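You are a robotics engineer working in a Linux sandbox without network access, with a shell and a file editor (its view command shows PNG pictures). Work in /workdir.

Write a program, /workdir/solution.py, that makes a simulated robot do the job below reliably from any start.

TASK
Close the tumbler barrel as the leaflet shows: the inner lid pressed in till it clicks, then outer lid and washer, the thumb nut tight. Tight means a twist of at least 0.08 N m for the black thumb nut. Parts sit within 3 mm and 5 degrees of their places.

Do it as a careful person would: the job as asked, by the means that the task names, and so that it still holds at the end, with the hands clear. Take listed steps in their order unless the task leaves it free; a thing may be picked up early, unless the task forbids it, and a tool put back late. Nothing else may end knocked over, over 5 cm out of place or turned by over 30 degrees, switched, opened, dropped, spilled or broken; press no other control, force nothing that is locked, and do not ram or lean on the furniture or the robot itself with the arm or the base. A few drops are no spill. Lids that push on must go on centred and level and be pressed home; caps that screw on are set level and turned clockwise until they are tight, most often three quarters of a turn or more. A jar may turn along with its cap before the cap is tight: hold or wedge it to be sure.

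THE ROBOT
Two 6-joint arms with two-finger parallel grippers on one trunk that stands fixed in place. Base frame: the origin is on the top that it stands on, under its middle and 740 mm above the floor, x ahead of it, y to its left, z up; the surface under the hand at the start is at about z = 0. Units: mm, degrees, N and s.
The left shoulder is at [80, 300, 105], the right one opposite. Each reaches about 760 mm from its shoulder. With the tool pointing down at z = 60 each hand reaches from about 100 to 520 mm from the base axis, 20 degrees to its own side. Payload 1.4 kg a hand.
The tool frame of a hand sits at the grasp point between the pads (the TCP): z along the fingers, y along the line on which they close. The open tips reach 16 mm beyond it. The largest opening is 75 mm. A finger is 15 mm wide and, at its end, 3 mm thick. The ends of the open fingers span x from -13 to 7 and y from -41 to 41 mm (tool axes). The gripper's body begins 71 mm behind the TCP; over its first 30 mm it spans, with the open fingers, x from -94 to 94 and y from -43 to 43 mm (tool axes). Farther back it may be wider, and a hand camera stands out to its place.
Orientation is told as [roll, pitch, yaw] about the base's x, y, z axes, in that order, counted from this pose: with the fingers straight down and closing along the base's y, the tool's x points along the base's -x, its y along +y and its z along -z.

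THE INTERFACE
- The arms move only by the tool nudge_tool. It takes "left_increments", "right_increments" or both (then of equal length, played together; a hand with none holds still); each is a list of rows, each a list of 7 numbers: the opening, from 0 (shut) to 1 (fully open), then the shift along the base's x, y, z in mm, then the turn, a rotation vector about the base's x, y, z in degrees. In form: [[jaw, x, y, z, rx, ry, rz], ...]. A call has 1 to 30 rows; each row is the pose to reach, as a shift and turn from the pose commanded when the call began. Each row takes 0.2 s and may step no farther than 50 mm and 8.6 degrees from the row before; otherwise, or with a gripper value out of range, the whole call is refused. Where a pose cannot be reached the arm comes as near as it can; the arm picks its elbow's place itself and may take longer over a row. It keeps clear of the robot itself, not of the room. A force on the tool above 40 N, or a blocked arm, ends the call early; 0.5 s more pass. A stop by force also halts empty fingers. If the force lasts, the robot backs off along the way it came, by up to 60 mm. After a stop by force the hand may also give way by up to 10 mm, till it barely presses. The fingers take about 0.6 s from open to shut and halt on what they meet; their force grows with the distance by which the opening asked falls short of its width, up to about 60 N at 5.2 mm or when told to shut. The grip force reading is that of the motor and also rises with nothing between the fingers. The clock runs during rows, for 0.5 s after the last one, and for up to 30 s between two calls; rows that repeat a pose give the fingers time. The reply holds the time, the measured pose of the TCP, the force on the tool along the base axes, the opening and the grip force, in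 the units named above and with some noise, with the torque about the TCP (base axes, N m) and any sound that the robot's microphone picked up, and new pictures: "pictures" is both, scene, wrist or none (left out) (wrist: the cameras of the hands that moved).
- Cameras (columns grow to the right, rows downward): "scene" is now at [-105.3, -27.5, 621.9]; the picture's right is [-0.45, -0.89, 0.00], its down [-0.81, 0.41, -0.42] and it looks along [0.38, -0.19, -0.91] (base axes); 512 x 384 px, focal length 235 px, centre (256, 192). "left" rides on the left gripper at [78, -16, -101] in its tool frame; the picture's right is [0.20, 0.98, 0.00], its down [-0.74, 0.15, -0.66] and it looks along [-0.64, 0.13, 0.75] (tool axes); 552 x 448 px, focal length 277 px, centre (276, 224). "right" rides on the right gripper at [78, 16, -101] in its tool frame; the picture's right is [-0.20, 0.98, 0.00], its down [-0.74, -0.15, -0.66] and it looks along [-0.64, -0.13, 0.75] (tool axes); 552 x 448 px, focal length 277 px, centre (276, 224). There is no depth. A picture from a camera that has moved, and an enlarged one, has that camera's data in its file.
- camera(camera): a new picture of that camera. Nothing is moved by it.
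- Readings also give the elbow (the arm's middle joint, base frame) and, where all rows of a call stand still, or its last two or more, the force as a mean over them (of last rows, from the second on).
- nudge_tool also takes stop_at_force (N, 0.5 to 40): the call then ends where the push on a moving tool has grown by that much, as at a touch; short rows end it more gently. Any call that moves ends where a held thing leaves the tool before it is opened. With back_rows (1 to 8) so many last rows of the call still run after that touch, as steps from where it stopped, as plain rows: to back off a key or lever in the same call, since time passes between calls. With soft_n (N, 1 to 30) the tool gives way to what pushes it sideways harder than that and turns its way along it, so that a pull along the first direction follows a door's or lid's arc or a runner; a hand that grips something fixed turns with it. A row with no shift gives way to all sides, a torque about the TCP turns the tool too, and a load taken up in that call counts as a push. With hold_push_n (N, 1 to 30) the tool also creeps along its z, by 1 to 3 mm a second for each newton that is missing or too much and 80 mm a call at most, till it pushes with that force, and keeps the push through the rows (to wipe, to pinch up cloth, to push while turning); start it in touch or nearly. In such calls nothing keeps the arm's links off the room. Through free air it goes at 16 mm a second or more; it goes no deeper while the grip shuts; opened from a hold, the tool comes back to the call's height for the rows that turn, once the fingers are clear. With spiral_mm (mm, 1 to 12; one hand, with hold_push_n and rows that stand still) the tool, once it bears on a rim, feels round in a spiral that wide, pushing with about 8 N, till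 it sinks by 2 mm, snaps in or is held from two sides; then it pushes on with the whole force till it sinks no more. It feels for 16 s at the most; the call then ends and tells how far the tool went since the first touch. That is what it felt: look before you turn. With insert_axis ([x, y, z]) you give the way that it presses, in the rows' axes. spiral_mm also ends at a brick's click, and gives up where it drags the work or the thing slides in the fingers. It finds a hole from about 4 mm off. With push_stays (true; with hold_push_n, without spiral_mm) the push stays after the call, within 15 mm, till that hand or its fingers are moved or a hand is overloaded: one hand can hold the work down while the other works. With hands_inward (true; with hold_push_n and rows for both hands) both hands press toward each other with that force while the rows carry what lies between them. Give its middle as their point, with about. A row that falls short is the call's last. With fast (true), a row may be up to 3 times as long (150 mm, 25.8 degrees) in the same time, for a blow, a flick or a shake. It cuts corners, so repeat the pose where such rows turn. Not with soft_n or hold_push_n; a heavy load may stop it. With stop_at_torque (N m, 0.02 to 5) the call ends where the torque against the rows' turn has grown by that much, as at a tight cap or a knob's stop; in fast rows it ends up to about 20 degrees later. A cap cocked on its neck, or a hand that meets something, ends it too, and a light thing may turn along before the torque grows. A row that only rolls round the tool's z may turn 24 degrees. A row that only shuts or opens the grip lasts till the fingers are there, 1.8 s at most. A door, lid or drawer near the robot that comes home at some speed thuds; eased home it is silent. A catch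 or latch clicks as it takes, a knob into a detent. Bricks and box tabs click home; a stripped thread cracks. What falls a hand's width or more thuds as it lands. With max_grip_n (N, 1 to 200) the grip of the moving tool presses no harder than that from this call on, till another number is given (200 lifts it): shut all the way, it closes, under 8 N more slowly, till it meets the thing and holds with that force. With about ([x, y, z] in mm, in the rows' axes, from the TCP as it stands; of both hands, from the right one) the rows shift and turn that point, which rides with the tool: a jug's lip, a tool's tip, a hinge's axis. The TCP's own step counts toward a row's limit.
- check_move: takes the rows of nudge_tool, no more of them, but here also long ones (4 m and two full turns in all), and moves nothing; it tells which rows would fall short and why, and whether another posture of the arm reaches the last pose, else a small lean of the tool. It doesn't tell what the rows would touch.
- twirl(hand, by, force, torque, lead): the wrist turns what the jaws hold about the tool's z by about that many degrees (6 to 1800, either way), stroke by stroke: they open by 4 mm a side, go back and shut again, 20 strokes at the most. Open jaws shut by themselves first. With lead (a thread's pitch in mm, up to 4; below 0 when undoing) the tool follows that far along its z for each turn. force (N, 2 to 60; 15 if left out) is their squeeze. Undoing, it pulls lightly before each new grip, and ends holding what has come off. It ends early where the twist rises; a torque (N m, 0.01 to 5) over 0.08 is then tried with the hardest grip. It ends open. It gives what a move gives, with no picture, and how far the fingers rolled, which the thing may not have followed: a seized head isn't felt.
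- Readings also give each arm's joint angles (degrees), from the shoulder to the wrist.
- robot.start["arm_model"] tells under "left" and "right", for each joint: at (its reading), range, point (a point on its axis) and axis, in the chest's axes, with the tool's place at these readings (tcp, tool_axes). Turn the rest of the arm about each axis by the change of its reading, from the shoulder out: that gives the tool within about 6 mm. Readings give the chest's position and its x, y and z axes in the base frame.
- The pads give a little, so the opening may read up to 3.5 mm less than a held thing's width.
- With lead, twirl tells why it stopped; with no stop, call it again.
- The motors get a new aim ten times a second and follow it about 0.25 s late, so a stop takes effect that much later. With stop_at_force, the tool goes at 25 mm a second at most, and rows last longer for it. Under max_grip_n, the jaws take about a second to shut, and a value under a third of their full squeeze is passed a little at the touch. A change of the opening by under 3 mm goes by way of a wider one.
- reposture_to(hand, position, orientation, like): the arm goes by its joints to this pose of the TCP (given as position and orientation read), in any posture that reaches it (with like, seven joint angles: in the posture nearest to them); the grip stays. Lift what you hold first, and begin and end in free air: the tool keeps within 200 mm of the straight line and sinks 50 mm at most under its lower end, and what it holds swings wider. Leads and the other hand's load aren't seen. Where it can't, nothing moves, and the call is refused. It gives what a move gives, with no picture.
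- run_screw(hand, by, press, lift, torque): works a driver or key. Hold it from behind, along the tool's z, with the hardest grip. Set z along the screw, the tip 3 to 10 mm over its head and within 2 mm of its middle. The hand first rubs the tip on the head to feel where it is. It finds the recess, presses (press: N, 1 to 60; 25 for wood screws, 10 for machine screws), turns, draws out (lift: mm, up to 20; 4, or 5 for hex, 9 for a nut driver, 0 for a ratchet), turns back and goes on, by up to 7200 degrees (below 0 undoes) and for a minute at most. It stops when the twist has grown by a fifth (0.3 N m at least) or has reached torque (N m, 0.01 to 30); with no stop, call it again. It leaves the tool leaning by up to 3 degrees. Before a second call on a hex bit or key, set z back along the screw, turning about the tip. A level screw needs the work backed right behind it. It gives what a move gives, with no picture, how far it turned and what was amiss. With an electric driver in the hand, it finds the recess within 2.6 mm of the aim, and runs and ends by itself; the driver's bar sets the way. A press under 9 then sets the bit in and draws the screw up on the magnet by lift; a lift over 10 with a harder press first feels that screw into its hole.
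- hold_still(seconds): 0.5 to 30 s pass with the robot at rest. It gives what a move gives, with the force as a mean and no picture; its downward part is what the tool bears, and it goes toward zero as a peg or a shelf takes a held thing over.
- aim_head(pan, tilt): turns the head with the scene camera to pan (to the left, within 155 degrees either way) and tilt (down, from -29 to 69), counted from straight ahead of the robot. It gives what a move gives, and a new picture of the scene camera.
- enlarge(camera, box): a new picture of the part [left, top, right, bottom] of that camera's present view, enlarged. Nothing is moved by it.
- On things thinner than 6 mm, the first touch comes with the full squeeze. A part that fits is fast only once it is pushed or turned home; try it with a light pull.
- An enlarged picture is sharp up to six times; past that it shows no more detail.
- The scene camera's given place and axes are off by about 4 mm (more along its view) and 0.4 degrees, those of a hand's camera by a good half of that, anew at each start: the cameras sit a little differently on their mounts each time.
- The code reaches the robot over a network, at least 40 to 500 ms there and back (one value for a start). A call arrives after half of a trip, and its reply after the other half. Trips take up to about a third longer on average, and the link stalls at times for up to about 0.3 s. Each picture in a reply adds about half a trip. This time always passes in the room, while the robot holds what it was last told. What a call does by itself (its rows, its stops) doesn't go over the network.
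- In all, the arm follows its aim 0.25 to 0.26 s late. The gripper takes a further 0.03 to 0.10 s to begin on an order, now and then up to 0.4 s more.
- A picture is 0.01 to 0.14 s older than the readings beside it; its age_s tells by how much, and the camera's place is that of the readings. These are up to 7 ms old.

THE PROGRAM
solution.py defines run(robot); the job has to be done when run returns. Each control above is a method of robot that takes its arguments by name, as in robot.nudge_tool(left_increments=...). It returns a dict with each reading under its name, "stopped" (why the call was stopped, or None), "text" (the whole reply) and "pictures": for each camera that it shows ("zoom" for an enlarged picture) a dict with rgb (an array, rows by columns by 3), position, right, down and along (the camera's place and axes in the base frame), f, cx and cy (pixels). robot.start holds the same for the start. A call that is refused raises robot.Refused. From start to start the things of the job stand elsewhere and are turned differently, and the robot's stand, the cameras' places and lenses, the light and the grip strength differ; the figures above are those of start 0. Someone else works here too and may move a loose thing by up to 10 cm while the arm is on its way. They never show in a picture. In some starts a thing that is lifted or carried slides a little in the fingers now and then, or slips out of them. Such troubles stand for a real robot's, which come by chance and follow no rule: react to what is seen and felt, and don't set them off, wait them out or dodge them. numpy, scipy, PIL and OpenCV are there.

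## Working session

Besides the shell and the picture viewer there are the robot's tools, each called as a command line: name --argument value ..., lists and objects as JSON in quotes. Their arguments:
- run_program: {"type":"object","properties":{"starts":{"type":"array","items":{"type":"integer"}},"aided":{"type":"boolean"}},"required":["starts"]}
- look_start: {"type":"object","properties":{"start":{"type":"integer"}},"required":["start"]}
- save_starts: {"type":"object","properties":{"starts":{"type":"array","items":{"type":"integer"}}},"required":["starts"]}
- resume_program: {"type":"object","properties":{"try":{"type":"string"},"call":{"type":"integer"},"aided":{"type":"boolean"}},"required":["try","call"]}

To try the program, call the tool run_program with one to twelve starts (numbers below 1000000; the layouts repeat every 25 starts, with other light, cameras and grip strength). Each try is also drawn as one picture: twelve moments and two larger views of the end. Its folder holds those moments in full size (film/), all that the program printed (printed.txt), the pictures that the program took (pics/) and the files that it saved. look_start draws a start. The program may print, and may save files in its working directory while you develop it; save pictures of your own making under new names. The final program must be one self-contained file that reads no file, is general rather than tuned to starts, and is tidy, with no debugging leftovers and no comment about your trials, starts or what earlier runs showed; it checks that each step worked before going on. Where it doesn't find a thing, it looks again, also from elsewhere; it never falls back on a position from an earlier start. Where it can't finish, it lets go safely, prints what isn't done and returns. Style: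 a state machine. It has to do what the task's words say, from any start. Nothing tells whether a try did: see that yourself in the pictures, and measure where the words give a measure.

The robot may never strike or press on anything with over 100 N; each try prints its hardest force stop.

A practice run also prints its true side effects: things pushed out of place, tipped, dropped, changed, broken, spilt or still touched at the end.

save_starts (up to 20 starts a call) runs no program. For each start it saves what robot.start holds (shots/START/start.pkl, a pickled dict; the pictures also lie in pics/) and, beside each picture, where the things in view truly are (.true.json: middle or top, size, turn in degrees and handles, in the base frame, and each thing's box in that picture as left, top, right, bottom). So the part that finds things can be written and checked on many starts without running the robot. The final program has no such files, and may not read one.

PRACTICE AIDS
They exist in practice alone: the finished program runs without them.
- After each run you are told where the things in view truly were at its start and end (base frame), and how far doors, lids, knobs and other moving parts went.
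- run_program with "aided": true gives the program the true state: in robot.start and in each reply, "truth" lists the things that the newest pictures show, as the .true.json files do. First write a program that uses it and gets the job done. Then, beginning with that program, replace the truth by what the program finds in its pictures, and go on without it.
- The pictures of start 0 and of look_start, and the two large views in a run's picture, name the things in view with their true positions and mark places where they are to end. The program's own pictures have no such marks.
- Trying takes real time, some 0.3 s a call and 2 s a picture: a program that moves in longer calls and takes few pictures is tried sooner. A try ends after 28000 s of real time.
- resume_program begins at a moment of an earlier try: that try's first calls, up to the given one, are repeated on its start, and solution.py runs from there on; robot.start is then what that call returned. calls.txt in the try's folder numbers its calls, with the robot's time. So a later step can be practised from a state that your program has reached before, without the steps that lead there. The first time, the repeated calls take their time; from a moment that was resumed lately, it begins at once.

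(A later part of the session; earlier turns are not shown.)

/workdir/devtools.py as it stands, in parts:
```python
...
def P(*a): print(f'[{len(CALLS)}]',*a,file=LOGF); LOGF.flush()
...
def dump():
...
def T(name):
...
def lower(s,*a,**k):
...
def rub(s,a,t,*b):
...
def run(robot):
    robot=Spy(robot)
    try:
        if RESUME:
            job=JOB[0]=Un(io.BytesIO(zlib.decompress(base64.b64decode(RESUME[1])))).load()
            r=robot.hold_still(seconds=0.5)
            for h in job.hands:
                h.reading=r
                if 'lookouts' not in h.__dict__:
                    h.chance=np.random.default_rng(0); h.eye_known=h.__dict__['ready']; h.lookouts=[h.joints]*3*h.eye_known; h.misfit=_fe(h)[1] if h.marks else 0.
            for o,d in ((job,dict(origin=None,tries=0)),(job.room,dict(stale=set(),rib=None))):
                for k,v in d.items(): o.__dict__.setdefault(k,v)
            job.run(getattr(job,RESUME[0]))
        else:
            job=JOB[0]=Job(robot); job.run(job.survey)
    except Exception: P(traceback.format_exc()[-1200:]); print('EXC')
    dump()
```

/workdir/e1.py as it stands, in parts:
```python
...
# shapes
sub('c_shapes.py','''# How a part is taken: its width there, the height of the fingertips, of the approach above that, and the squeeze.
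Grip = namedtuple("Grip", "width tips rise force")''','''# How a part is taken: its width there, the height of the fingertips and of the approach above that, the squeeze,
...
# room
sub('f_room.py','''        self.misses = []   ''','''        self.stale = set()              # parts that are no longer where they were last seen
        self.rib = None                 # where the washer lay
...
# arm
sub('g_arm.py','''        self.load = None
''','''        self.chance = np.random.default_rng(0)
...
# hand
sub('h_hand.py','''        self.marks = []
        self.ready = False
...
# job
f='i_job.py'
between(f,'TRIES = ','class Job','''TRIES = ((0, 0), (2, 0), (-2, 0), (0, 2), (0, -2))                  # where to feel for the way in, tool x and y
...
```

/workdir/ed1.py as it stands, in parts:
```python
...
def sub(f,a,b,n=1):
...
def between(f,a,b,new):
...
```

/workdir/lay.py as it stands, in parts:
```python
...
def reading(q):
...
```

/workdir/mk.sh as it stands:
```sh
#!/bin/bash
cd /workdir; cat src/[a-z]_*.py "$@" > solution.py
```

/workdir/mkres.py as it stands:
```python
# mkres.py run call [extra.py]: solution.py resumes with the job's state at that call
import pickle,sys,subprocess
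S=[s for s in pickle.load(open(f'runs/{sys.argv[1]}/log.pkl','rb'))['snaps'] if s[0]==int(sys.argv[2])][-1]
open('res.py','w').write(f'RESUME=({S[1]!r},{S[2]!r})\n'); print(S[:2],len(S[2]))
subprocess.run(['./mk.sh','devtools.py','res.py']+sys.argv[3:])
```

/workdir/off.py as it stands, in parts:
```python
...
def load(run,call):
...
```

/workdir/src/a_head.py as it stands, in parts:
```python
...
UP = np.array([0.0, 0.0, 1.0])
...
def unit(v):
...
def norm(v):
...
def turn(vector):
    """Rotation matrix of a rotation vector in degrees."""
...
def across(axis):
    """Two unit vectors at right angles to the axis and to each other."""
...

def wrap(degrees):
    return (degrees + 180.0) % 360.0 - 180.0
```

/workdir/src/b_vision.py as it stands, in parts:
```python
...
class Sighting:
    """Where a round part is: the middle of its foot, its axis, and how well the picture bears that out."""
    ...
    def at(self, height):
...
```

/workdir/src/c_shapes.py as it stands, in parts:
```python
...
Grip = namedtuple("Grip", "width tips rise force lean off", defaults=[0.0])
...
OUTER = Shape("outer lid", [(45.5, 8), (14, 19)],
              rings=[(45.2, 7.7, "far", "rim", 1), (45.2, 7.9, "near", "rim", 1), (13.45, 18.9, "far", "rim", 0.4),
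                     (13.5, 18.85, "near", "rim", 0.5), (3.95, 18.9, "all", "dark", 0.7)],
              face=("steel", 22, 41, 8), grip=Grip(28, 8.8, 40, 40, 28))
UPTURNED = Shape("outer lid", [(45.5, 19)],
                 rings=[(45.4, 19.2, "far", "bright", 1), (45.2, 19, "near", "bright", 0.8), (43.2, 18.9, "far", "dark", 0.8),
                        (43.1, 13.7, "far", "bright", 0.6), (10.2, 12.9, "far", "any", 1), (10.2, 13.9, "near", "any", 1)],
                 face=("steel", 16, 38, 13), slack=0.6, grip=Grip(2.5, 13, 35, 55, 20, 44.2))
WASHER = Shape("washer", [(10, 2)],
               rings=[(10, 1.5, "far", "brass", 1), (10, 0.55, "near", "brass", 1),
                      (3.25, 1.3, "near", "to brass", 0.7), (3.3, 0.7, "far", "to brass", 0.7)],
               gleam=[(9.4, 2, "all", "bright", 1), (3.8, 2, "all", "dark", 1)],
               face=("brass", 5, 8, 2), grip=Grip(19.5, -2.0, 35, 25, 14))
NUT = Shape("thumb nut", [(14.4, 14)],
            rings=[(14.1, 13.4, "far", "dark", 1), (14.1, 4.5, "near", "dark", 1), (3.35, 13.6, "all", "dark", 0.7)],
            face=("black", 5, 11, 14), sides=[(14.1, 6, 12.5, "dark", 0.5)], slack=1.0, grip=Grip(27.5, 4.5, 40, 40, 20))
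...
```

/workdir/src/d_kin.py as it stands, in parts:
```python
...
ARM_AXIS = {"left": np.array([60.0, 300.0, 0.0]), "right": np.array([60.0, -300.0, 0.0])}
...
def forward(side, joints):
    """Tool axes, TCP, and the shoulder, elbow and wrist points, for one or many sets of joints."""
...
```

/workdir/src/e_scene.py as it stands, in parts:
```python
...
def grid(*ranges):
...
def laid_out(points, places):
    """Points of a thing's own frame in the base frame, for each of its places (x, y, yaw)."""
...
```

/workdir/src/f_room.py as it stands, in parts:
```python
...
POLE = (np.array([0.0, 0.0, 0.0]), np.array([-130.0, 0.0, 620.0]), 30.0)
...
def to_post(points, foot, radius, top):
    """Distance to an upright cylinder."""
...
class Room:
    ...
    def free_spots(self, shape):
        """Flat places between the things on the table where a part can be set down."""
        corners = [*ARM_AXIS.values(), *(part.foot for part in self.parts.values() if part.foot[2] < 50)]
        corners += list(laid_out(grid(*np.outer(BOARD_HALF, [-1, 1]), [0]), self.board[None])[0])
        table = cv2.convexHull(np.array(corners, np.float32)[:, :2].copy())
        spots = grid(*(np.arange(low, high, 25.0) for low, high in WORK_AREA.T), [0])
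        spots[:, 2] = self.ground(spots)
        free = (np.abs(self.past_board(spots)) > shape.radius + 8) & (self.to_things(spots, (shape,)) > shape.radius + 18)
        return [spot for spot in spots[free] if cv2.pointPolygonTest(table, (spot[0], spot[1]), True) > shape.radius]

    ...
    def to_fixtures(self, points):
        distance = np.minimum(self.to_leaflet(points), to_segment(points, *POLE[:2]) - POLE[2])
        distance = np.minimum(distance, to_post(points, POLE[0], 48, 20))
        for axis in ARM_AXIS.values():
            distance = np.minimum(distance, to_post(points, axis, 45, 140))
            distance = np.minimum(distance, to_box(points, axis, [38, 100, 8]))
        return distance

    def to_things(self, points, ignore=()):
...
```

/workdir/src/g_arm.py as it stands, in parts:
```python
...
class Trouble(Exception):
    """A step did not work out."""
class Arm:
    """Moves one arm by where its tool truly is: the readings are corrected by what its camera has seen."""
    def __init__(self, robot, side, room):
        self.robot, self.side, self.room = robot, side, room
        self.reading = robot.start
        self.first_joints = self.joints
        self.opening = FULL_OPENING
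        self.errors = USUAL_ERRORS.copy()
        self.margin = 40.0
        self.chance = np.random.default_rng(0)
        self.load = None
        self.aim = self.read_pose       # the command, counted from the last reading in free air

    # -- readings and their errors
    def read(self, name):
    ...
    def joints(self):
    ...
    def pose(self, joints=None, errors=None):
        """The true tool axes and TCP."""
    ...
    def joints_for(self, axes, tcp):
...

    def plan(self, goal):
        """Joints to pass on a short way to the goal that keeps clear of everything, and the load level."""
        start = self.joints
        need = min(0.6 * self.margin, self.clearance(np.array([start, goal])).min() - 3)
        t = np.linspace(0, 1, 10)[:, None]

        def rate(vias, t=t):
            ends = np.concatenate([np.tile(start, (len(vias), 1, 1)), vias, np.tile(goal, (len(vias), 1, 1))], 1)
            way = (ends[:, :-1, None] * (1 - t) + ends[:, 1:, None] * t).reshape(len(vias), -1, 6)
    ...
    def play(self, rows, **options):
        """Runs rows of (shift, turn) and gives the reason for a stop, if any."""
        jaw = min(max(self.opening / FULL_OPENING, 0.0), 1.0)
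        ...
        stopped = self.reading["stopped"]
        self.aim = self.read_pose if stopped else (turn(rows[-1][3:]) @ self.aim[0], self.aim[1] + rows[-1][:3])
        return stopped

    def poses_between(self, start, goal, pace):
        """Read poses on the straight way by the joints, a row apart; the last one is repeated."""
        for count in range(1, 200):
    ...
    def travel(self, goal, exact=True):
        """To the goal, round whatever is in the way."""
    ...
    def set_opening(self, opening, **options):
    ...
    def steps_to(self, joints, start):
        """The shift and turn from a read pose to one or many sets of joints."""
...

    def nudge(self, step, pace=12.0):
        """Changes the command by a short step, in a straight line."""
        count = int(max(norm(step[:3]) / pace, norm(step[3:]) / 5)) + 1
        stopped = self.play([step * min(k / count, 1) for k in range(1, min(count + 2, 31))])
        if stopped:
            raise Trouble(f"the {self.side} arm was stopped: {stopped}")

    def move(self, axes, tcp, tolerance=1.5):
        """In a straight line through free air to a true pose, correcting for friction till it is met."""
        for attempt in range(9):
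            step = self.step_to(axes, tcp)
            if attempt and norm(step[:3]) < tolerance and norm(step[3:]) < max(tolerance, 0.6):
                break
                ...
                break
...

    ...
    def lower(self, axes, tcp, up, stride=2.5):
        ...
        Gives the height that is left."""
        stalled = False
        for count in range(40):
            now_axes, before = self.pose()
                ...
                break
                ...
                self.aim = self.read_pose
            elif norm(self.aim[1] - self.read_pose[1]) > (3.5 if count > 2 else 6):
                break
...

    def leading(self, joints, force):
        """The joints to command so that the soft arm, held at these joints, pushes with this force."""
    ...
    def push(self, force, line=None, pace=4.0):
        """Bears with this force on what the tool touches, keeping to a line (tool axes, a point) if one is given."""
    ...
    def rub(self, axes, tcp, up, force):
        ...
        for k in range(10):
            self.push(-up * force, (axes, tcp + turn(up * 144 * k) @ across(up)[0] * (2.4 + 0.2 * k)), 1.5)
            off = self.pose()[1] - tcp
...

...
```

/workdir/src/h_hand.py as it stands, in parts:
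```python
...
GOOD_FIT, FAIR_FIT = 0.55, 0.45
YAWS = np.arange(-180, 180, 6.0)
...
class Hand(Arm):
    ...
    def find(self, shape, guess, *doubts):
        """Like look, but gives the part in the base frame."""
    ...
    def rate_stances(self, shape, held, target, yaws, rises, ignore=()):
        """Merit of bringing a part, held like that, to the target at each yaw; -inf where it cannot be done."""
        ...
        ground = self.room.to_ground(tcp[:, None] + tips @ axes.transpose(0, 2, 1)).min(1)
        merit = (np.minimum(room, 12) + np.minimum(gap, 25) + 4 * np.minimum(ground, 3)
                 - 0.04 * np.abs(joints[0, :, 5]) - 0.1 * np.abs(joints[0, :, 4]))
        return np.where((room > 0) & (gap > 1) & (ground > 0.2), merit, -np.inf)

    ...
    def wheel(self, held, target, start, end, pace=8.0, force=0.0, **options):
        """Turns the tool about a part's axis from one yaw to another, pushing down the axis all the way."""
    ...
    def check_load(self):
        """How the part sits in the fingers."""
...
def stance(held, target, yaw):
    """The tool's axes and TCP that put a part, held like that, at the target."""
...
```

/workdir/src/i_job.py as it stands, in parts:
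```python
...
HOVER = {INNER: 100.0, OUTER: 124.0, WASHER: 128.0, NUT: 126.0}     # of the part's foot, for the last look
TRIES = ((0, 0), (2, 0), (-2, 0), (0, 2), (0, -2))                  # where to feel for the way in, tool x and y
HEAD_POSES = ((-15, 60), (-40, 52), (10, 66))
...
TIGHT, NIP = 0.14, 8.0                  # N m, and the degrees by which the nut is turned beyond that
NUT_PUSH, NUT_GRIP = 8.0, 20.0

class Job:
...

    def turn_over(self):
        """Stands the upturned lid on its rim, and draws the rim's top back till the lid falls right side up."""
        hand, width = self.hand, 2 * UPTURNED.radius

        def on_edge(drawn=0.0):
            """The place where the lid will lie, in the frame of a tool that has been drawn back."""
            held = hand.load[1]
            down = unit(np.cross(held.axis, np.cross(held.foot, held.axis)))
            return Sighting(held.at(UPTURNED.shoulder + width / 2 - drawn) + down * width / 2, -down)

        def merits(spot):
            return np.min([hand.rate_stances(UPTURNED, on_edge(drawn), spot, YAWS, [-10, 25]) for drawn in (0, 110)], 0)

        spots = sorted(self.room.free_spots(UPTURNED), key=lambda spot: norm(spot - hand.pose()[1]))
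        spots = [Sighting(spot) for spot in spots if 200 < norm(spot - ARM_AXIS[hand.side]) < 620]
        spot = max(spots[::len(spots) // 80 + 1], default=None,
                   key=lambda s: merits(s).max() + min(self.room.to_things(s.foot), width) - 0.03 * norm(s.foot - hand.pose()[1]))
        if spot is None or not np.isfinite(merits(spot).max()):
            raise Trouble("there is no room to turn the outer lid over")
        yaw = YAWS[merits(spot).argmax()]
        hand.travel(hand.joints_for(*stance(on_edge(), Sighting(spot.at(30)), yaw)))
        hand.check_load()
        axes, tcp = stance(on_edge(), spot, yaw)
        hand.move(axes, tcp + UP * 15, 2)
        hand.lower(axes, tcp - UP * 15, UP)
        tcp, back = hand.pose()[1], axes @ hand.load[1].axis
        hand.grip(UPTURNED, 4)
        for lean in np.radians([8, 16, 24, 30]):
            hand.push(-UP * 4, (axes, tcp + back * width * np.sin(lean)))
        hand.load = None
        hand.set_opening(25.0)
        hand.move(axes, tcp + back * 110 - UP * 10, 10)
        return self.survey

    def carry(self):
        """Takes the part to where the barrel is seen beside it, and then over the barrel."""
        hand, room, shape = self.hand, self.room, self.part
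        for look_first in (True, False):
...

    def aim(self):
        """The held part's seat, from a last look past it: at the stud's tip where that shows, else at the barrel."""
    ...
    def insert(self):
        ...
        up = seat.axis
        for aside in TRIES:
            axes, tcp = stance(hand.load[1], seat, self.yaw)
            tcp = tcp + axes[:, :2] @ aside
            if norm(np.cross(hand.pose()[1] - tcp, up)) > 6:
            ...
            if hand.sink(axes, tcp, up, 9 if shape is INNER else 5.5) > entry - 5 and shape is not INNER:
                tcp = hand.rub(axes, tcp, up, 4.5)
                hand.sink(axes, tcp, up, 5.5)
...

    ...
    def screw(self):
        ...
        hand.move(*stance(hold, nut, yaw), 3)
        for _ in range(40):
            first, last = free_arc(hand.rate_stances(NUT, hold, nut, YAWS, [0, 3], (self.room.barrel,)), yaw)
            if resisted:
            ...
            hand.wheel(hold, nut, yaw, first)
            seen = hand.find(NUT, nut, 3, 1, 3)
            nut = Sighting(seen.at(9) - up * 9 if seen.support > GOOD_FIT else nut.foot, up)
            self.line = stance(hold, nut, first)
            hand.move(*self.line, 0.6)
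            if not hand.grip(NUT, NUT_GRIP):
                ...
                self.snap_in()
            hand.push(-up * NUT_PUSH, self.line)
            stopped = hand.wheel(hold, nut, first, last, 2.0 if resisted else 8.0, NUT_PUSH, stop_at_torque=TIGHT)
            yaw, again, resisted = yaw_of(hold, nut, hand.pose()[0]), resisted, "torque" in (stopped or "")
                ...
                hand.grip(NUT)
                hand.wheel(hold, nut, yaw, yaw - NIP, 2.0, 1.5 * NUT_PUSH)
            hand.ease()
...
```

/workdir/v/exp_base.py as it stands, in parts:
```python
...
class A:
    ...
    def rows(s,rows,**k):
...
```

```bash
cd /workdir && rm -rf src_old3 && cp -r src src_old3 && cat > e2.py <<'E'
from ed1 import *
# the robot's own body
sub('f_room.py','to_post(points, POLE[0], 48, 20)','to_post(points, POLE[0], 45, 120)')
sub('g_arm.py','''        self.load = None
        self.aim =''','''        self.load = None
        self.barred = []                # read poses that the robot has refused as too near to its body
        self.aim =''')
sub('g_arm.py','''self.aim[1] + rows[-1][:3])
        return stopped
''','''self.aim[1] + rows[-1][:3])
        if "robot's body" in self.reading["text"] and f"{len(rows)} (row" in self.reading["text"]:
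            self.barred.append(self.read_pose)
        return stopped
''')
sub('g_arm.py','''    def plan(self, goal):''','''    def to_barred(self, joints):
        """How far the hand is from the nearest pose that the robot has refused, for many sets of joints."""
        axes, tcp, _ = forward(self.side, joints)
        apart = [np.linalg.norm(tcp - barred[1] + (axes - barred[0]) @ [-70, 0, -70], axis=-1) for barred in self.barred]
        return np.min([np.full(tcp.shape[:-1], 1e3), *apart], 0)

    def plan(self, goal):''')
sub('h_hand.py','''        merit = (np.minimum(room, 12) + np.minimum(gap, 25) + 4 * np.minimum(ground, 3)
                 - 0.04 * np.abs(joints[0, :, 5]) - 0.1 * np.abs(joints[0, :, 4]))''','''        merit = (np.minimum(room, 12) + np.minimum(gap, 25) + 4 * np.minimum(ground, 3)
                 - np.maximum(40 - self.to_barred(joints).min(0), 0) - np.abs(joints[0, :, 4:]) @ [0.1, 0.04])''')
# a stretched arm sways
between('g_arm.py','    def nudge(','    def move(','''    def nudge(self, step, pace=12.0):
        """Changes the command by a short step, in a straight line. A stretched arm is given time to stop swaying."""
        calm = 3 if norm((self.read("position") - ARM_AXIS[self.side])[:2]) > 430 else 1
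        count = max(int(max(norm(step[:3]) / pace, norm(step[3:]) / 5)) + 1, calm)
        self.run_through([step * min(k / count, 1) for k in range(1, min(count + calm + 1, 31))])

    def run_through(self, rows):
        stopped = self.play(rows)
        if stopped:
            raise Trouble(f"the {self.side} arm was stopped: {stopped}")

''')
sub('g_arm.py','''        stalled = False
        for count''','''        stalled, give = False, norm(self.steps_to(self.leading(self.joints, up * 2.5), self.read_pose)[:3])
        for count''')
sub('g_arm.py','> (3.5 if count > 2 else 6):','> max(give, 3.5) + 2.5 * (count < 3):')
sub('g_arm.py','(axes, tcp + turn(up * 144 * k) @ across(up)[0] * (2.4 + 0.2 * k)), 1.5)','(axes, tcp + spoke(up, k) * (3 + 0.25 * k)), 1.5)')
sub('a_head.py','''def wrap(''','''def spoke(axis, k):
    """The k-th of a run of directions across the axis that spread out evenly."""
    return turn(axis * 140 * k) @ across(axis)[0]


def wrap(''')
sub('i_job.py','''TRIES = ((0, 0), (2, 0), (-2, 0), (0, 2), (0, -2))                  # where to feel for the way in, tool x and y''',
 '''FEEL = (0, 1.8, 1.8, 1.9, 2.0, 2.1, 2.6, 3.0, 3.3, 3.6)             # how far aside to feel for the way in''')
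sub('i_job.py','for aside in TRIES:','for k, aside in enumerate(FEEL):')
sub('i_job.py','tcp = tcp + axes[:, :2] @ aside','tcp = tcp + spoke(up, k) * aside')
sub('i_job.py','hand.rub(axes, tcp, up, 4.5)','hand.rub(axes, tcp, up, 2.5)')
sub('i_job.py','28, 36)','28, 36, 44)')
# the nut
sub('i_job.py','for _ in range(40):\n            first','for stroke in range(40):\n            first')
sub('i_job.py','''            seen = hand.find(NUT, nut, 3, 1, 3)
''','''            seen = hand.find(NUT, nut, 3, 1, 3)
            if seen.support < GOOD_FIT:
                seen = hand.find(NUT, nut, 12, 1, 3)
''')
sub('i_job.py','''            hand.push(-up * NUT_PUSH, self.line)
            stopped = hand.wheel(hold, nut, first, last, 2.0 if resisted else 8.0, NUT_PUSH, stop_at_torque=TIGHT)''','''            push = min(8 + stroke / 2, NUT_PUSH)        # it keeps the barrel from turning along
            hand.push(-up * push, self.line)
            stopped = hand.wheel(hold, nut, first, last, 2.0 if resisted else 8.0, push, stop_at_torque=TIGHT)''')
sub('i_job.py','2.0, 1.5 * NUT_PUSH)','2.0, NUT_PUSH)')
sub('i_job.py','NUT_PUSH, NUT_GRIP = 8.0, 20.0','NUT_PUSH, NUT_GRIP = 13.0, 20.0')
# turning the lid over
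sub('f_room.py','''        table = cv2''','''        corners += list(laid_out(grid([-210, 210], [-96], [0]), self.leaflet[None])[0])
        table = cv2''')
between('i_job.py','    def turn_over(','    def carry(','''    def turn_over(self):
        """Stands the upturned lid on its rim, and draws the rim's top back till the lid falls right side up."""
        hand, width = self.hand, 2 * UPTURNED.radius
        leans = np.radians(np.linspace(-18, 28, 16))

        def on_edge(drawn=0.0):
            """The place where the lid will lie, in the frame of a tool that has been drawn back."""
            held = hand.load[1]
            down = unit(np.cross(held.axis, np.cross(held.foot, held.axis)))
            level = turn(np.cross(down, held.axis) * np.degrees(leans[0]))
            return Sighting(held.at(11) + down * width / 2 + level @ held.axis * (width / 2 - drawn), -level @ down)

        def merits(spot):
            return np.min([hand.rate_stances(UPTURNED, on_edge(drawn), spot, YAWS, [-8, 15]) for drawn in (0, 50, 100)], 0)

        spots = [Sighting(spot) for spot in self.room.free_spots(UPTURNED)]
        spot = max(spots[::len(spots) // 60 + 1], default=None,
                   key=lambda s: merits(s).max() + 0.5 * min(self.room.to_things(s.foot), width)
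                   - 0.03 * norm(s.foot - hand.pose()[1]))
        if spot is None or not np.isfinite(merits(spot).max()):
            raise Trouble("there is no room to turn the outer lid over")
        yaw = YAWS[merits(spot).argmax()]
        hand.travel(hand.joints_for(*stance(on_edge(), Sighting(spot.at(20)), yaw)))
        hand.check_load()
        axes, tcp = stance(on_edge(), spot, yaw)
        back = stance(on_edge(1), spot, yaw)[1] - tcp
        hand.move(axes, tcp + UP * 10, 2)
        hand.lower(axes, tcp - UP * 15, UP)
        hand.push(-UP * 3)
        hand.load = None
        hand.set_opening(8.0)
        arc = width * (np.outer(np.sin(leans), back) + np.outer(np.cos(leans), UP))
        hand.run_through(np.column_stack([arc - arc[0], np.zeros_like(arc)]))
        hand.move(axes, tcp + back * 100, 10)
        return self.survey

''')
sub('c_shapes.py','Grip(2.5, 13, 35, 55, 20, 44.2)','Grip(2.5, 12.5, 35, 25, 20, 44.2)')
sub('devtools.py','x','x',0) if 0 else None
s=open('devtools.py').read()
s=s.replace("                h.reading=r\n","                h.reading=r; h.__dict__.setdefault('barred',[])\n")
open('devtools.py','w').write(s)
E
python3 e2.py && timeout 500 python3 lay.py; head -5 runs/017_start54/calls.txt; sed -n 118,142p runs/017_start54/calls.txt | cut -c1-100
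```

```text
0 | inn r   | out r   | was r   | thu r   0.4
1 | inn l   | out r 20  | was l   | thu l   0.4
2 | inn r   | out r   | was r   | thu r   0.6
3 | inn r   | out r   | was r   | thu r   0.7
4 | inn l   | out r  [210. -40.   9.] | was l   | thu l   0.8
5 | inn r   | out r   | was r   | thu r   0.7
6 | inn r   | out r -12  | was r   | thu r   0.7
7 | inn r   | out r   | was r   | thu r   0.7
8 | inn r   | out r   | was r   | thu r   0.5
9 | inn r   | out r   | was r   | thu r   0.4
10 | inn r   | out r   | was r   | thu r   0.4
11 | inn r   | out r   | was r   | thu r   0.4
12 | inn r   | out r   | was r   | thu r   0.4
13 | inn r   | out r   | was r   | thu r   0.4
14 | inn r   | out r   | was r   | thu r   0.4
15 | inn r   | out r   | was r   | thu r   0.4
16 | inn l   | out r  [ 210. -115.    9.] | was l   | thu l   0.6
17 | inn l   | out l   | was l   | thu l   0.4
18 | inn r   | out r   | was r   | thu r   0.4
19 | inn r   | out r 28  | was r   | thu r   0.5
20 | inn l   | out l   | was l   | thu l   0.5
21 | inn r   | out r 28  | was r   | thu r   0.5
22 | inn r   | out r 28  | was r   | thu r 28 [ 410. -115.    9.] 1.2
23 | inn l   | out r 28  | was l   | thu l   0.6
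24 | inn r   | out r   | was r   0.3
1 2.9 s nudge_tool
2 5.6 s nudge_tool
3 6.8 s nudge_tool
4 9.5 s nudge_tool
5 11.0 s aim_head
118 170.1 s nudge_tool
119 171.2 s nudge_tool
120 171.3 s enlarge
121 180.7 s nudge_tool
122 181.9 s hold_still
123 183.0 s nudge_tool
124 184.7 s nudge_tool
125 186.0 s nudge_tool
126 189.3 s nudge_tool
127 189.4 s enlarge
128 189.8 s enlarge
129 190.3 s enlarge
130 192.8 s enlarge
131 195.5 s enlarge
132 198.9 s nudge_tool
133 202.7 s nudge_tool
134 203.8 s aim_head
135 204.1 s enlarge
136 204.3 s enlarge
137 204.6 s enlarge
138 204.8 s enlarge
139 207.7 s enlarge
140 211.3 s nudge_tool
141 215.8 s nudge_tool
142 215.9 s enlarge
```

```bash
cd /workdir && cat > x1.py <<'E'
_rt=Arm.run_through
def rt(s,rows):
    if len(rows)==16:
        S(s,'before draw'); s.robot.camera(camera=s.side); P(T('outer lid'))
        _rt(s,rows); S(s,'after draw'); s.robot.camera(camera=s.side); P(T('outer lid'))
    else: _rt(s,rows)
Arm.run_through=rt
def stop(j):
    if j.part is WASHER or j.troubles>5 or j.part is OUTER: dump(); raise SystemExit
HOOKS['choose']=stop
E
python3 mkres.py 017_start54 18 x1.py
```

```text
(18, 'pick') 5500
```

resume_program --try "017_start54" --call 139 --aided true

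```text
start 54: the program ran to its end; ended at 1638 s after 865 calls; force stops 0; side effects: none; picture: runs/021_start54/film.png
truly, at the start (base frame, mm): tumbler barrel middle [175.0, 212.0, 40.0], turned 153.0 degrees; outer lid middle [234.0, -195.0, 19.0], turned -74.0 degrees; inner lid middle [242.0, -51.0, 31.0], turned -43.0 degrees; black thumb nut middle [281.0, 93.0, 7.0], turned -145.0 degrees; purple display cloth middle [386.0, -501.0, 16.0], its own corners [[361.0, -488.0, 1.0], [365.0, -599.0, 1.0], [334.0, -558.0, 3.0], [462.0, -469.0, 1.0]], 31% lying open; tumbler barrel leaflet middle [436.0, 63.0, 133.0], turned -89.0 degrees; lid board middle [179.0, -93.0, 9.0], turned -81.0 degrees; yellow dusting cloth middle [163.0, -562.0, 21.0], its own corners [[224.0, -541.0, 1.0], [181.0, -633.0, 1.0], [125.0, -586.0, 1.0], [163.0, -456.0, 1.0]], 22% lying open
truly, at the end (base frame, mm): tumbler barrel middle [175.0, 212.0, 40.0], turned 153.0 degrees; outer lid middle [257.0, -217.0, 10.0], turned 159.0 degrees; inner lid middle [175.0, 212.0, 90.0], turned 70.0 degrees; black thumb nut middle [281.0, 93.0, 7.0], turned -145.0 degrees; purple display cloth middle [386.0, -501.0, 16.0], its own corners [[361.0, -488.0, 1.0], [365.0, -599.0, 1.0], [334.0, -558.0, 3.0], [462.0, -469.0, 1.0]], 31% lying open; yellow dusting cloth middle [163.0, -562.0, 21.0], its own corners [[224.0, -541.0, 1.0], [181.0, -633.0, 1.0], [125.0, -586.0, 1.0], [163.0, -456.0, 1.0]], 22% lying open; tumbler barrel leaflet middle [438.0, 64.0, 133.0], turned -89.0 degrees; lid board middle [176.0, -90.0, 9.0], turned -80.0 degrees
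Trouble: the right arm was stopped on its way: stopped in row 8 (right hand): the held thing left the tool; the commanded pose is now the measured one
Trouble: the right arm was stopped on its way: stopped in row 9 (right hand): the held thing left the tool; the commanded pose is now the measured one
Trouble: the right arm was stopped on its way: stopped in row 20 (right hand): the held thing left the tool; the commanded pose is now the measured one
Trouble: the right arm was stopped on its way: stopped in row 17 (right hand): the held thing left the tool; the commanded pose is now the measured one
Trouble: the right arm was stopped: stopped in row 2 (right hand): the held thing left the tool; the commanded pose is now the measured one
```

```bash
cd /workdir && grep -v " look .* \(UPT\|OUT\).*sup 0.[0-4]" runs/021_start54/log.txt | cut -c1-165 | head -90
```

```text
[1] == pick UPTURNED right t=209
[4]  look 0 UPTURNED foot [-1.51 46.78 65.8 ] off [-1.87  1.27  2.07] tilt 0.5 sup 0.73 seen 0.94 at [193.74  86.88  -2.07]
[6]  look 1 UPTURNED foot [ 1.44 44.94 42.38] off [ 0.42  0.1  -0.39] tilt 0.3 sup 0.71 seen 0.92 at [193.42  85.29   0.13]
[12] lowered, left -1.0 tcp [230.96  63.76  26.49] roll -3 F [2.2 2.2 1.2] M [-0.01 -0.01  0.05] w 22.7
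[16]  look 2 UPTURNED foot [-2.85 43.81 32.54] off [-2.69  0.26  5.96] tilt 1.3 sup 0.67 seen 0.86 at [193.93  88.38  30.95]
[16] == turn_over UPTURNED right t=229
[17] STOP stopped in row 8 (right hand): the held thing left the tool; the commanded pose is now the measured one
[17] TROUBLE the right arm was stopped on its way: stopped in row 8 (right hand): the held thing left the tool; the commanded pose is now the measured one
[17] == recover UPTURNED right t=233
[19] == search_barrel OUTER right t=236
[22]  look 3 WITH_INNER foot [ -0.57 -12.47 230.36] off [ 1.67  0.8  -0.91] tilt 1.2 sup 0.91 seen 0.99 at [175.37 219.16   0.91]
[23]  look 4 WITH_OUTER foot [ -0.56 -13.71 241.22] off [ 1.68 -0.45  9.95] tilt 3.1 sup 0.45 seen 1.00 at [176.49 222.87  -9.3 ]
[26]  look 7 OUTER foot [-63.05  -9.79 262.93] off [-32.28  -8.79 107.76] tilt 1.0 sup 0.74 seen 1.00 at [197.8  285.57  -6.67]
[26] == survey OUTER right t=239
[34]  look 8 OUTER foot [261.27  38.24 -11.87] off [ 5.08  0.82 -7.2 ] tilt 1.1 sup 0.63 seen 1.00 at [261.27  38.24 -11.87]
[34] {'thumb nut': [283.0, 102.0, 0.0], 'washer': [117.0, -46.0, 17.0], 'barrel': [177.0, 220.0, 1.0], 'outer lid': [245.0, 35.0, 9.0]} [179.2 -86.3  99.1]
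[34] == choose UPTURNED right t=255
[34] tilt 0 aside None err [ 0.05  0.61  0.42  0.28 -1.53 -0.98 -1.12  0.74  6.77 -0.89]
[34] == pick UPTURNED right t=255
[37]  look 9 UPTURNED foot [-0.83 48.64 68.25] off [-0.45  0.77  1.45] tilt 0.1 sup 0.68 seen 0.94 at [244.76  36.16   7.85]
[39]  look 10 UPTURNED foot [ 1.45 42.44 41.35] off [0.37 0.31 0.15] tilt 0.5 sup 0.68 seen 0.92 at [244.16  36.14   7.34]
[48] lowered, left -0.8 tcp [280.23  10.92  33.53] roll 1 F [-0.6 -0.5  1.1] M [-0.01  0.06  0.  ] w 22.7
[53]  look 11 UPTURNED foot [-2.72 43.69 32.17] off [-3.39  0.04  5.43] tilt 0.4 sup 0.75 seen 0.86 at [246.94  39.8   38.42]
[53] == turn_over UPTURNED right t=293
[55]  look 12 UPTURNED foot [-2.67 43.75 32.1 ] off [ 0.04  0.06 -0.07] tilt 0.2 sup 0.66 seen 0.86 at [269.62 -58.92  72.1 ]
[68] lowered, left 11.8 tcp [258.87 -64.03  97.09] roll 72 F [-1.1 -0.8  3.4] M [-0.06  0.02  0.07] w 1.7
[70] before draw tcp [259.34 -65.28  94.79] roll 72 F [-0.62 -1.18  0.88] M [ 0.02 -0.06 -0.08] w 7.4
[71] ([293.0, -51.0, 10.0], 28.0, 180, [0.0, 19.0])
[72] after draw tcp [197.63 -93.97  89.74] roll 51 F [-1.4 -2.1  3.2] M [-0.08 -0.02 -0.04] w 7.4
[73] ([293.0, -51.0, 10.0], 28.0, 180, [0.0, 19.0])
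[74] == survey OUTER right t=323
[82]  look 13 OUTER foot [314.64 -44.69 -23.77] off [ 13.11  -0.13 -18.53] tilt 3.9 sup 0.61 seen 0.92 at [314.64 -44.69 -23.77]
[82] {'thumb nut': [283.0, 102.0, 0.0], 'washer': [117.0, -46.0, 17.0], 'barrel': [177.0, 220.0, 1.0], 'outer lid': [289.0, -43.0, 9.0]} [179.2 -86.3  99.1]
[82] == choose UPTURNED right t=328
[82] tilt 0 aside None err [-0.4   0.36 -0.05  0.59  2.94  0.28 -1.16  0.06 12.24 -3.49]
[82] == pick UPTURNED left t=209
[85]  look 14 UPTURNED foot [-6.69 47.89 74.45] off [-0.62  5.89 11.28] tilt 0.7 sup 0.69 seen 0.89 at [294.15 -45.13  -2.41]
[89]  look 15 UPTURNED foot [ 1.41 46.17 38.86] off [ 1.03  1.26 -0.04] tilt 0.1 sup 0.62 seen 0.86 at [294.12 -43.69  -1.53]
[99] lowered, left 0.0 tcp [251.16 -34.4   27.26] roll -38 F [-0.7 -1.4  1.5] M [0.05 0.   0.01] w 22.0
[104]  look 16 UPTURNED foot [-2.57 43.86 29.67] off [-2.12  0.74  1.85] tilt 0.8 sup 0.67 seen 0.78 at [293.99 -46.43  31.25]
[104] == turn_over UPTURNED left t=368
[106]  look 17 UPTURNED foot [-2.79 44.14 30.22] off [-0.22  0.29  0.55] tilt 0.5 sup 0.59 seen 0.78 at [ 235.18 -178.44   70.82]
[120] lowered, left 9.0 tcp [ 230.92 -169.38   94.11] roll 91 F [-0.47  0.17  2.85] M [0.19 0.02 0.04] w 1.9
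[122] before draw tcp [ 228.43 -166.72   83.4 ] roll 91 F [0.13 0.13 1.58] M [-0.1  -0.09 -0.12] w 8.6
[123] ([288.0, -206.0, 10.0], 88.0, 180, [0.0, 19.0])
[124] after draw tcp [ 203.62 -100.1    70.73] roll 91 F [-0.2 -1.7 -0.8] M [0.07 0.06 0.03] w 8.6
[125] ([288.0, -206.0, 10.0], 88.0, 180, [0.0, 19.0])
[126] == survey OUTER left t=412
[134]  look 18 OUTER foot [ 309.16 -208.3   -23.98] off [ 18.02  -7.75 -27.14] tilt 4.5 sup 0.62 seen 1.00 at [ 309.16 -208.3   -23.98]
[134] {'thumb nut': [283.0, 102.0, 0.0], 'washer': [117.0, -46.0, 17.0], 'barrel': [177.0, 220.0, 1.0], 'outer lid': [284.0, -197.0, 9.0]} [179.2 -86.3  99.1]
[134] == choose UPTURNED left t=419
[134] tilt 0 aside None err [ 0.03  0.58  0.43  0.31 -1.49 -0.93 -1.08  0.85  6.5  -0.93]
[134] == pick UPTURNED right t=328
[137]  look 19 UPTURNED foot [-3.13 40.56 72.66] off [-3.53 -3.8  10.57] tilt 0.8 sup 0.73 seen 0.94 at [ 287.85 -199.48   -1.78]
[139]  look 20 UPTURNED foot [ 1.81 42.37 43.1 ] off [-0.48 -0.63  0.2 ] tilt 0.1 sup 0.71 seen 0.92 at [ 286.95 -199.     -2.16]
[149] lowered, left -0.6 tcp [ 296.42 -242.09   25.28] roll 2 F [1.4 0.1 0.2] M [0.   0.06 0.01] w 22.7
[153]  look 21 UPTURNED foot [ 0.77 43.99 32.12] off [ 0.36 -0.08  5.14] tilt 0.8 sup 0.73 seen 0.87 at [ 285.93 -199.86   26.5 ]
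[153] == turn_over UPTURNED right t=454
[156]  look 22 UPTURNED foot [ 1.04 43.83 32.04] off [ 0.27 -0.15 -0.08] tilt 0.6 sup 0.63 seen 0.88 at [273.6  -62.55  70.56]
[165] lowered, left 12.5 tcp [259.19 -66.9   97.81] roll 67 F [-0.4 -0.1  2.5] M [-0.11  0.05  0.04] w 1.9
[167] before draw tcp [258.98 -67.81  97.26] roll 67 F [-1.15  0.8   2.17] M [ 0.05 -0.03 -0.01] w 7.9
[168] ([291.0, -63.0, 10.0], -146.0, 180, [0.0, 19.0])
[169] after draw tcp [196.62 -96.29  89.49] roll 45 F [0.8 0.  2.1] M [-0.12  0.02  0.05] w 7.9
[170] ([291.0, -63.0, 10.0], -146.0, 180, [0.0, 19.0])
[171] == survey OUTER right t=482
[179]  look 23 OUTER foot [314.96 -57.2  -26.88] off [ 18.71  -1.17 -25.88] tilt 2.1 sup 0.65 seen 1.00 at [314.96 -57.2  -26.88]
[179] {'thumb nut': [283.0, 102.0, 0.0], 'washer': [117.0, -46.0, 17.0], 'barrel': [177.0, 220.0, 1.0], 'outer lid': [286.0, -55.0, 9.0]} [179.2 -86.3  99.1]
[179] == choose UPTURNED right t=487
[179] tilt 0 aside None err [-0.07  0.59  0.68  0.13 -1.57 -0.93 -1.1  -0.51  6.92 -0.8 ]
[179] == pick UPTURNED right t=487
[182]  look 24 UPTURNED foot [-5.77 46.98 78.33] off [-4.62  0.39 11.38] tilt 0.9 sup 0.73 seen 0.94 at [290.56 -55.26  -2.31]
[182] == choose UPTURNED right t=500
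[182] tilt 0 aside None err [-0.09  0.61  0.7   0.13 -1.56 -0.83 -1.03 -1.3   6.95 -0.73]
[182] == pick UPTURNED right t=500
[185]  look 25 UPTURNED foot [ 1.22 45.83 59.23] off [-0.27  1.85 -0.7 ] tilt 0.7 sup 0.60 seen 0.94 at [288.43 -56.26  -1.68]
[188]  look 26 UPTURNED foot [ 1.63 44.49 41.01] off [ 1.42  0.65 -0.51] tilt 0.1 sup 0.62 seen 0.92 at [289.55 -56.61  -1.27]
[191] lowered, left -0.2 tcp [316.01 -17.77  25.54] roll 91 F [0.5 1.4 1.8] M [-0.04  0.05 -0.01] w 22.3
[195]  look 27 UPTURNED foot [-1.87 44.49 31.77] off [-2.58 -1.91  4.9 ] tilt 0.6 sup 0.60 seen 0.87 at [287.57 -54.25  27.19]
[195] == turn_over UPTURNED right t=526
[197]  look 28 UPTURNED foot [-1.23 43.92 31.27] off [ 0.64 -0.57 -0.5 ] tilt 0.1 sup 0.64 seen 0.86 at [275.38 -63.24  71.82]
[206] lowered, left 14.4 tcp [260.49 -68.17  99.5 ] roll 67 F [ 1.1 -2.3 -2. ] M [ 0.07 -0.01  0.02] w 2.4
[208] before draw tcp [259.76 -70.96  94.59] roll 67 F [ 0.08 -0.43  1.49] M [-0.08  0.   -0.07] w 10.2
[209] ([294.0, -73.0, 10.0], 172.0, 180, [0.0, 19.0])
[210] after draw tcp [195.23 -98.14  91.3 ] roll 40 F [ 2.  -1.9 -0.2] M [0.02 0.03 0.02] w 7.5
[211] ([294.0, -73.0, 10.0], 172.0, 180, [0.0, 19.0])
[212] == survey OUTER right t=551
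[220]  look 29 OUTER foot [313.17 -67.08 -19.62] off [ 15.74  -0.5  -21.53] tilt 3.1 sup 0.57 seen 0.92 at [313.17 -67.08 -19.62]
[220] {'thumb nut': [283.0, 102.0, 0.0], 'washer': [117.0, -46.0, 17.0], 'barrel': [177.0, 220.0, 1.0], 'outer lid': [289.0, -65.0, 9.0]} [179.2 -86.3  99.1]
[220] == choose UPTURNED right t=556
[220] tilt 0 aside None err [-0.13  0.89  0.18  0.42 -1.57 -0.35 -0.81 -1.41  6.18 -0.52]
```

View /workdir/runs/021_start54/film.png

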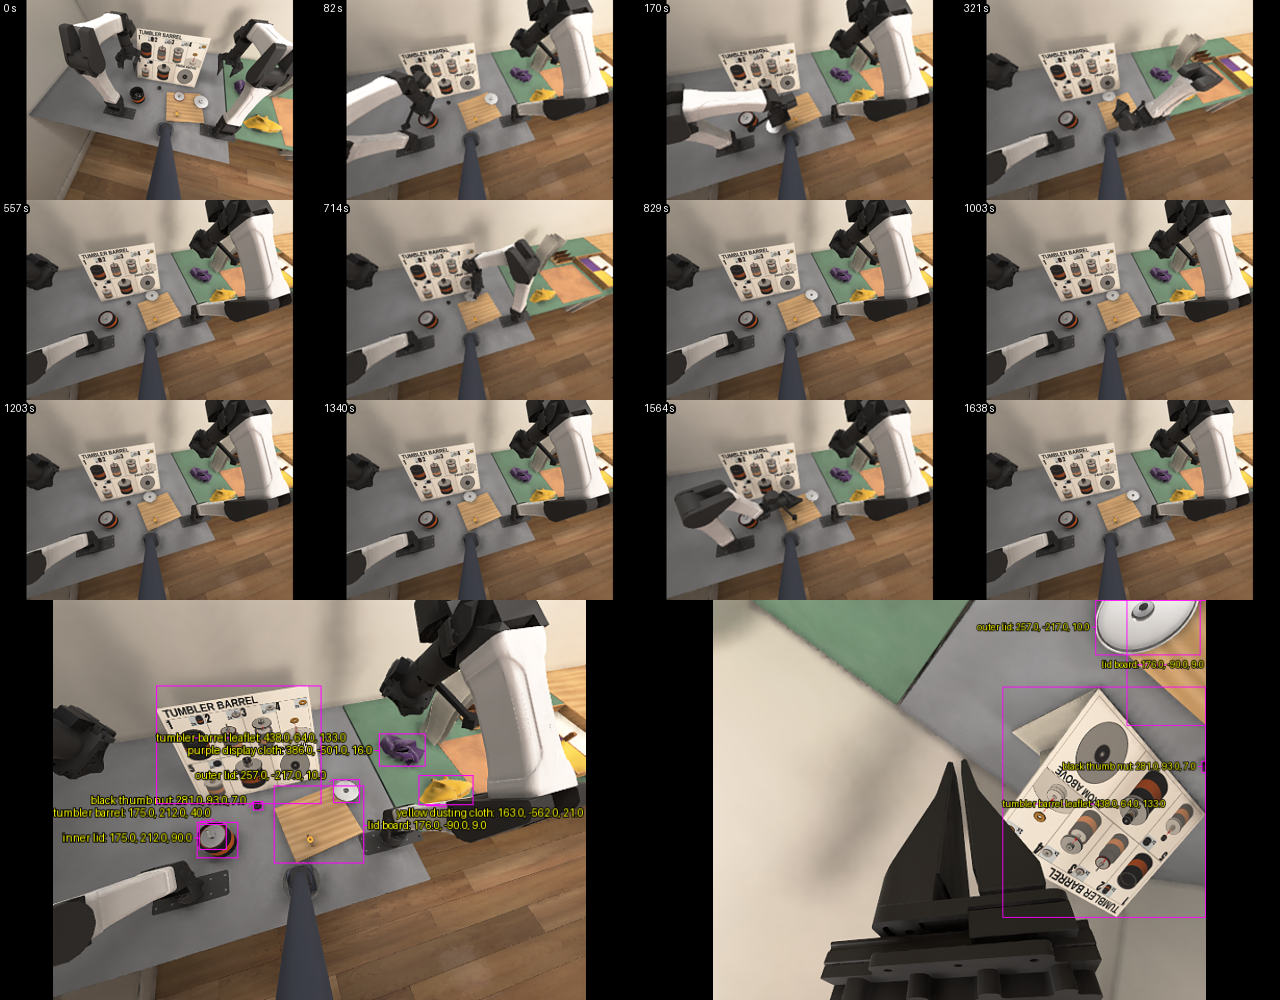

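```bash
cd /workdir && ls && wc -l src/*.py && cat src/a_head.py
```

```text
cal2.py
cal3.pkl
cal3.py
calib.py
dev.py
devtools.py
e1.py
e2.py
ed1.py
exp.py
lag.py
lay.pkl
lay.py
log.txt
mk.sh
mkres.py
mont.py
off.py
pics
probe.py
probe2.pkl
res.py
rings.json
runs
shots
show.py
show2.py
sl.py
solution.py
src
src_old1
src_old2
src_old3
st.py
start0
sv.py
sv2.py
sv3.py
t1.py
t10.py
t11.py
t12.py
t13.py
t14.py
t14b.py
t15.py
t16.py
t17.py
t18.py
t19.py
t2.py
t20.py
t21.py
t22.py
t23.py
t24.py
t3.py
t4.py
t5.py
t6.py
t7.py
t8.py
t9.py
unw.py
v
vc.py
vg.py
vl.py
x1.py
   52 src/a_head.py
  314 src/b_vision.py
   48 src/c_shapes.py
   67 src/d_kin.py
  113 src/e_scene.py
  182 src/f_room.py
  286 src/g_arm.py
  311 src/h_hand.py
  520 src/i_job.py
 1893 total
from collections import namedtuple

import cv2
import numpy as np
from scipy.optimize import least_squares
from scipy.spatial.transform import Rotation

UP = np.array([0.0, 0.0, 1.0])
DOWN = np.diag([-1.0, 1.0, -1.0])       # tool axes with the fingers straight down


def unit(v):
    v = np.asarray(v, float)
    return v / max(np.linalg.norm(v), 1e-12)


def norm(v):
    return float(np.linalg.norm(v))


def turn(vector):
    """Rotation matrix of a rotation vector in degrees."""
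    return Rotation.from_rotvec(np.radians(vector)).as_matrix()


def turn_vector(matrix):
    return np.degrees(Rotation.from_matrix(matrix).as_rotvec())


def angle(a, b):
    return float(np.degrees(np.arctan2(norm(np.cross(a, b)), np.dot(a, b))))


def swing(a, b):
    """The shortest rotation that takes direction a to direction b."""
    return turn(unit(np.cross(a, b)) * angle(a, b))


def across(axis):
    """Two unit vectors at right angles to the axis and to each other."""
    u = unit(np.cross([0.0, 1.0, 0.0] if abs(axis[1]) < 0.9 else [1.0, 0.0, 0.0], axis))
    return u, np.cross(axis, u)


def spoke(axis, k):
    """The k-th of a run of directions across the axis that spread out evenly."""
    return turn(axis * 140 * k) @ across(axis)[0]


def wrap(degrees):
    return (degrees + 180.0) % 360.0 - 180.0
```

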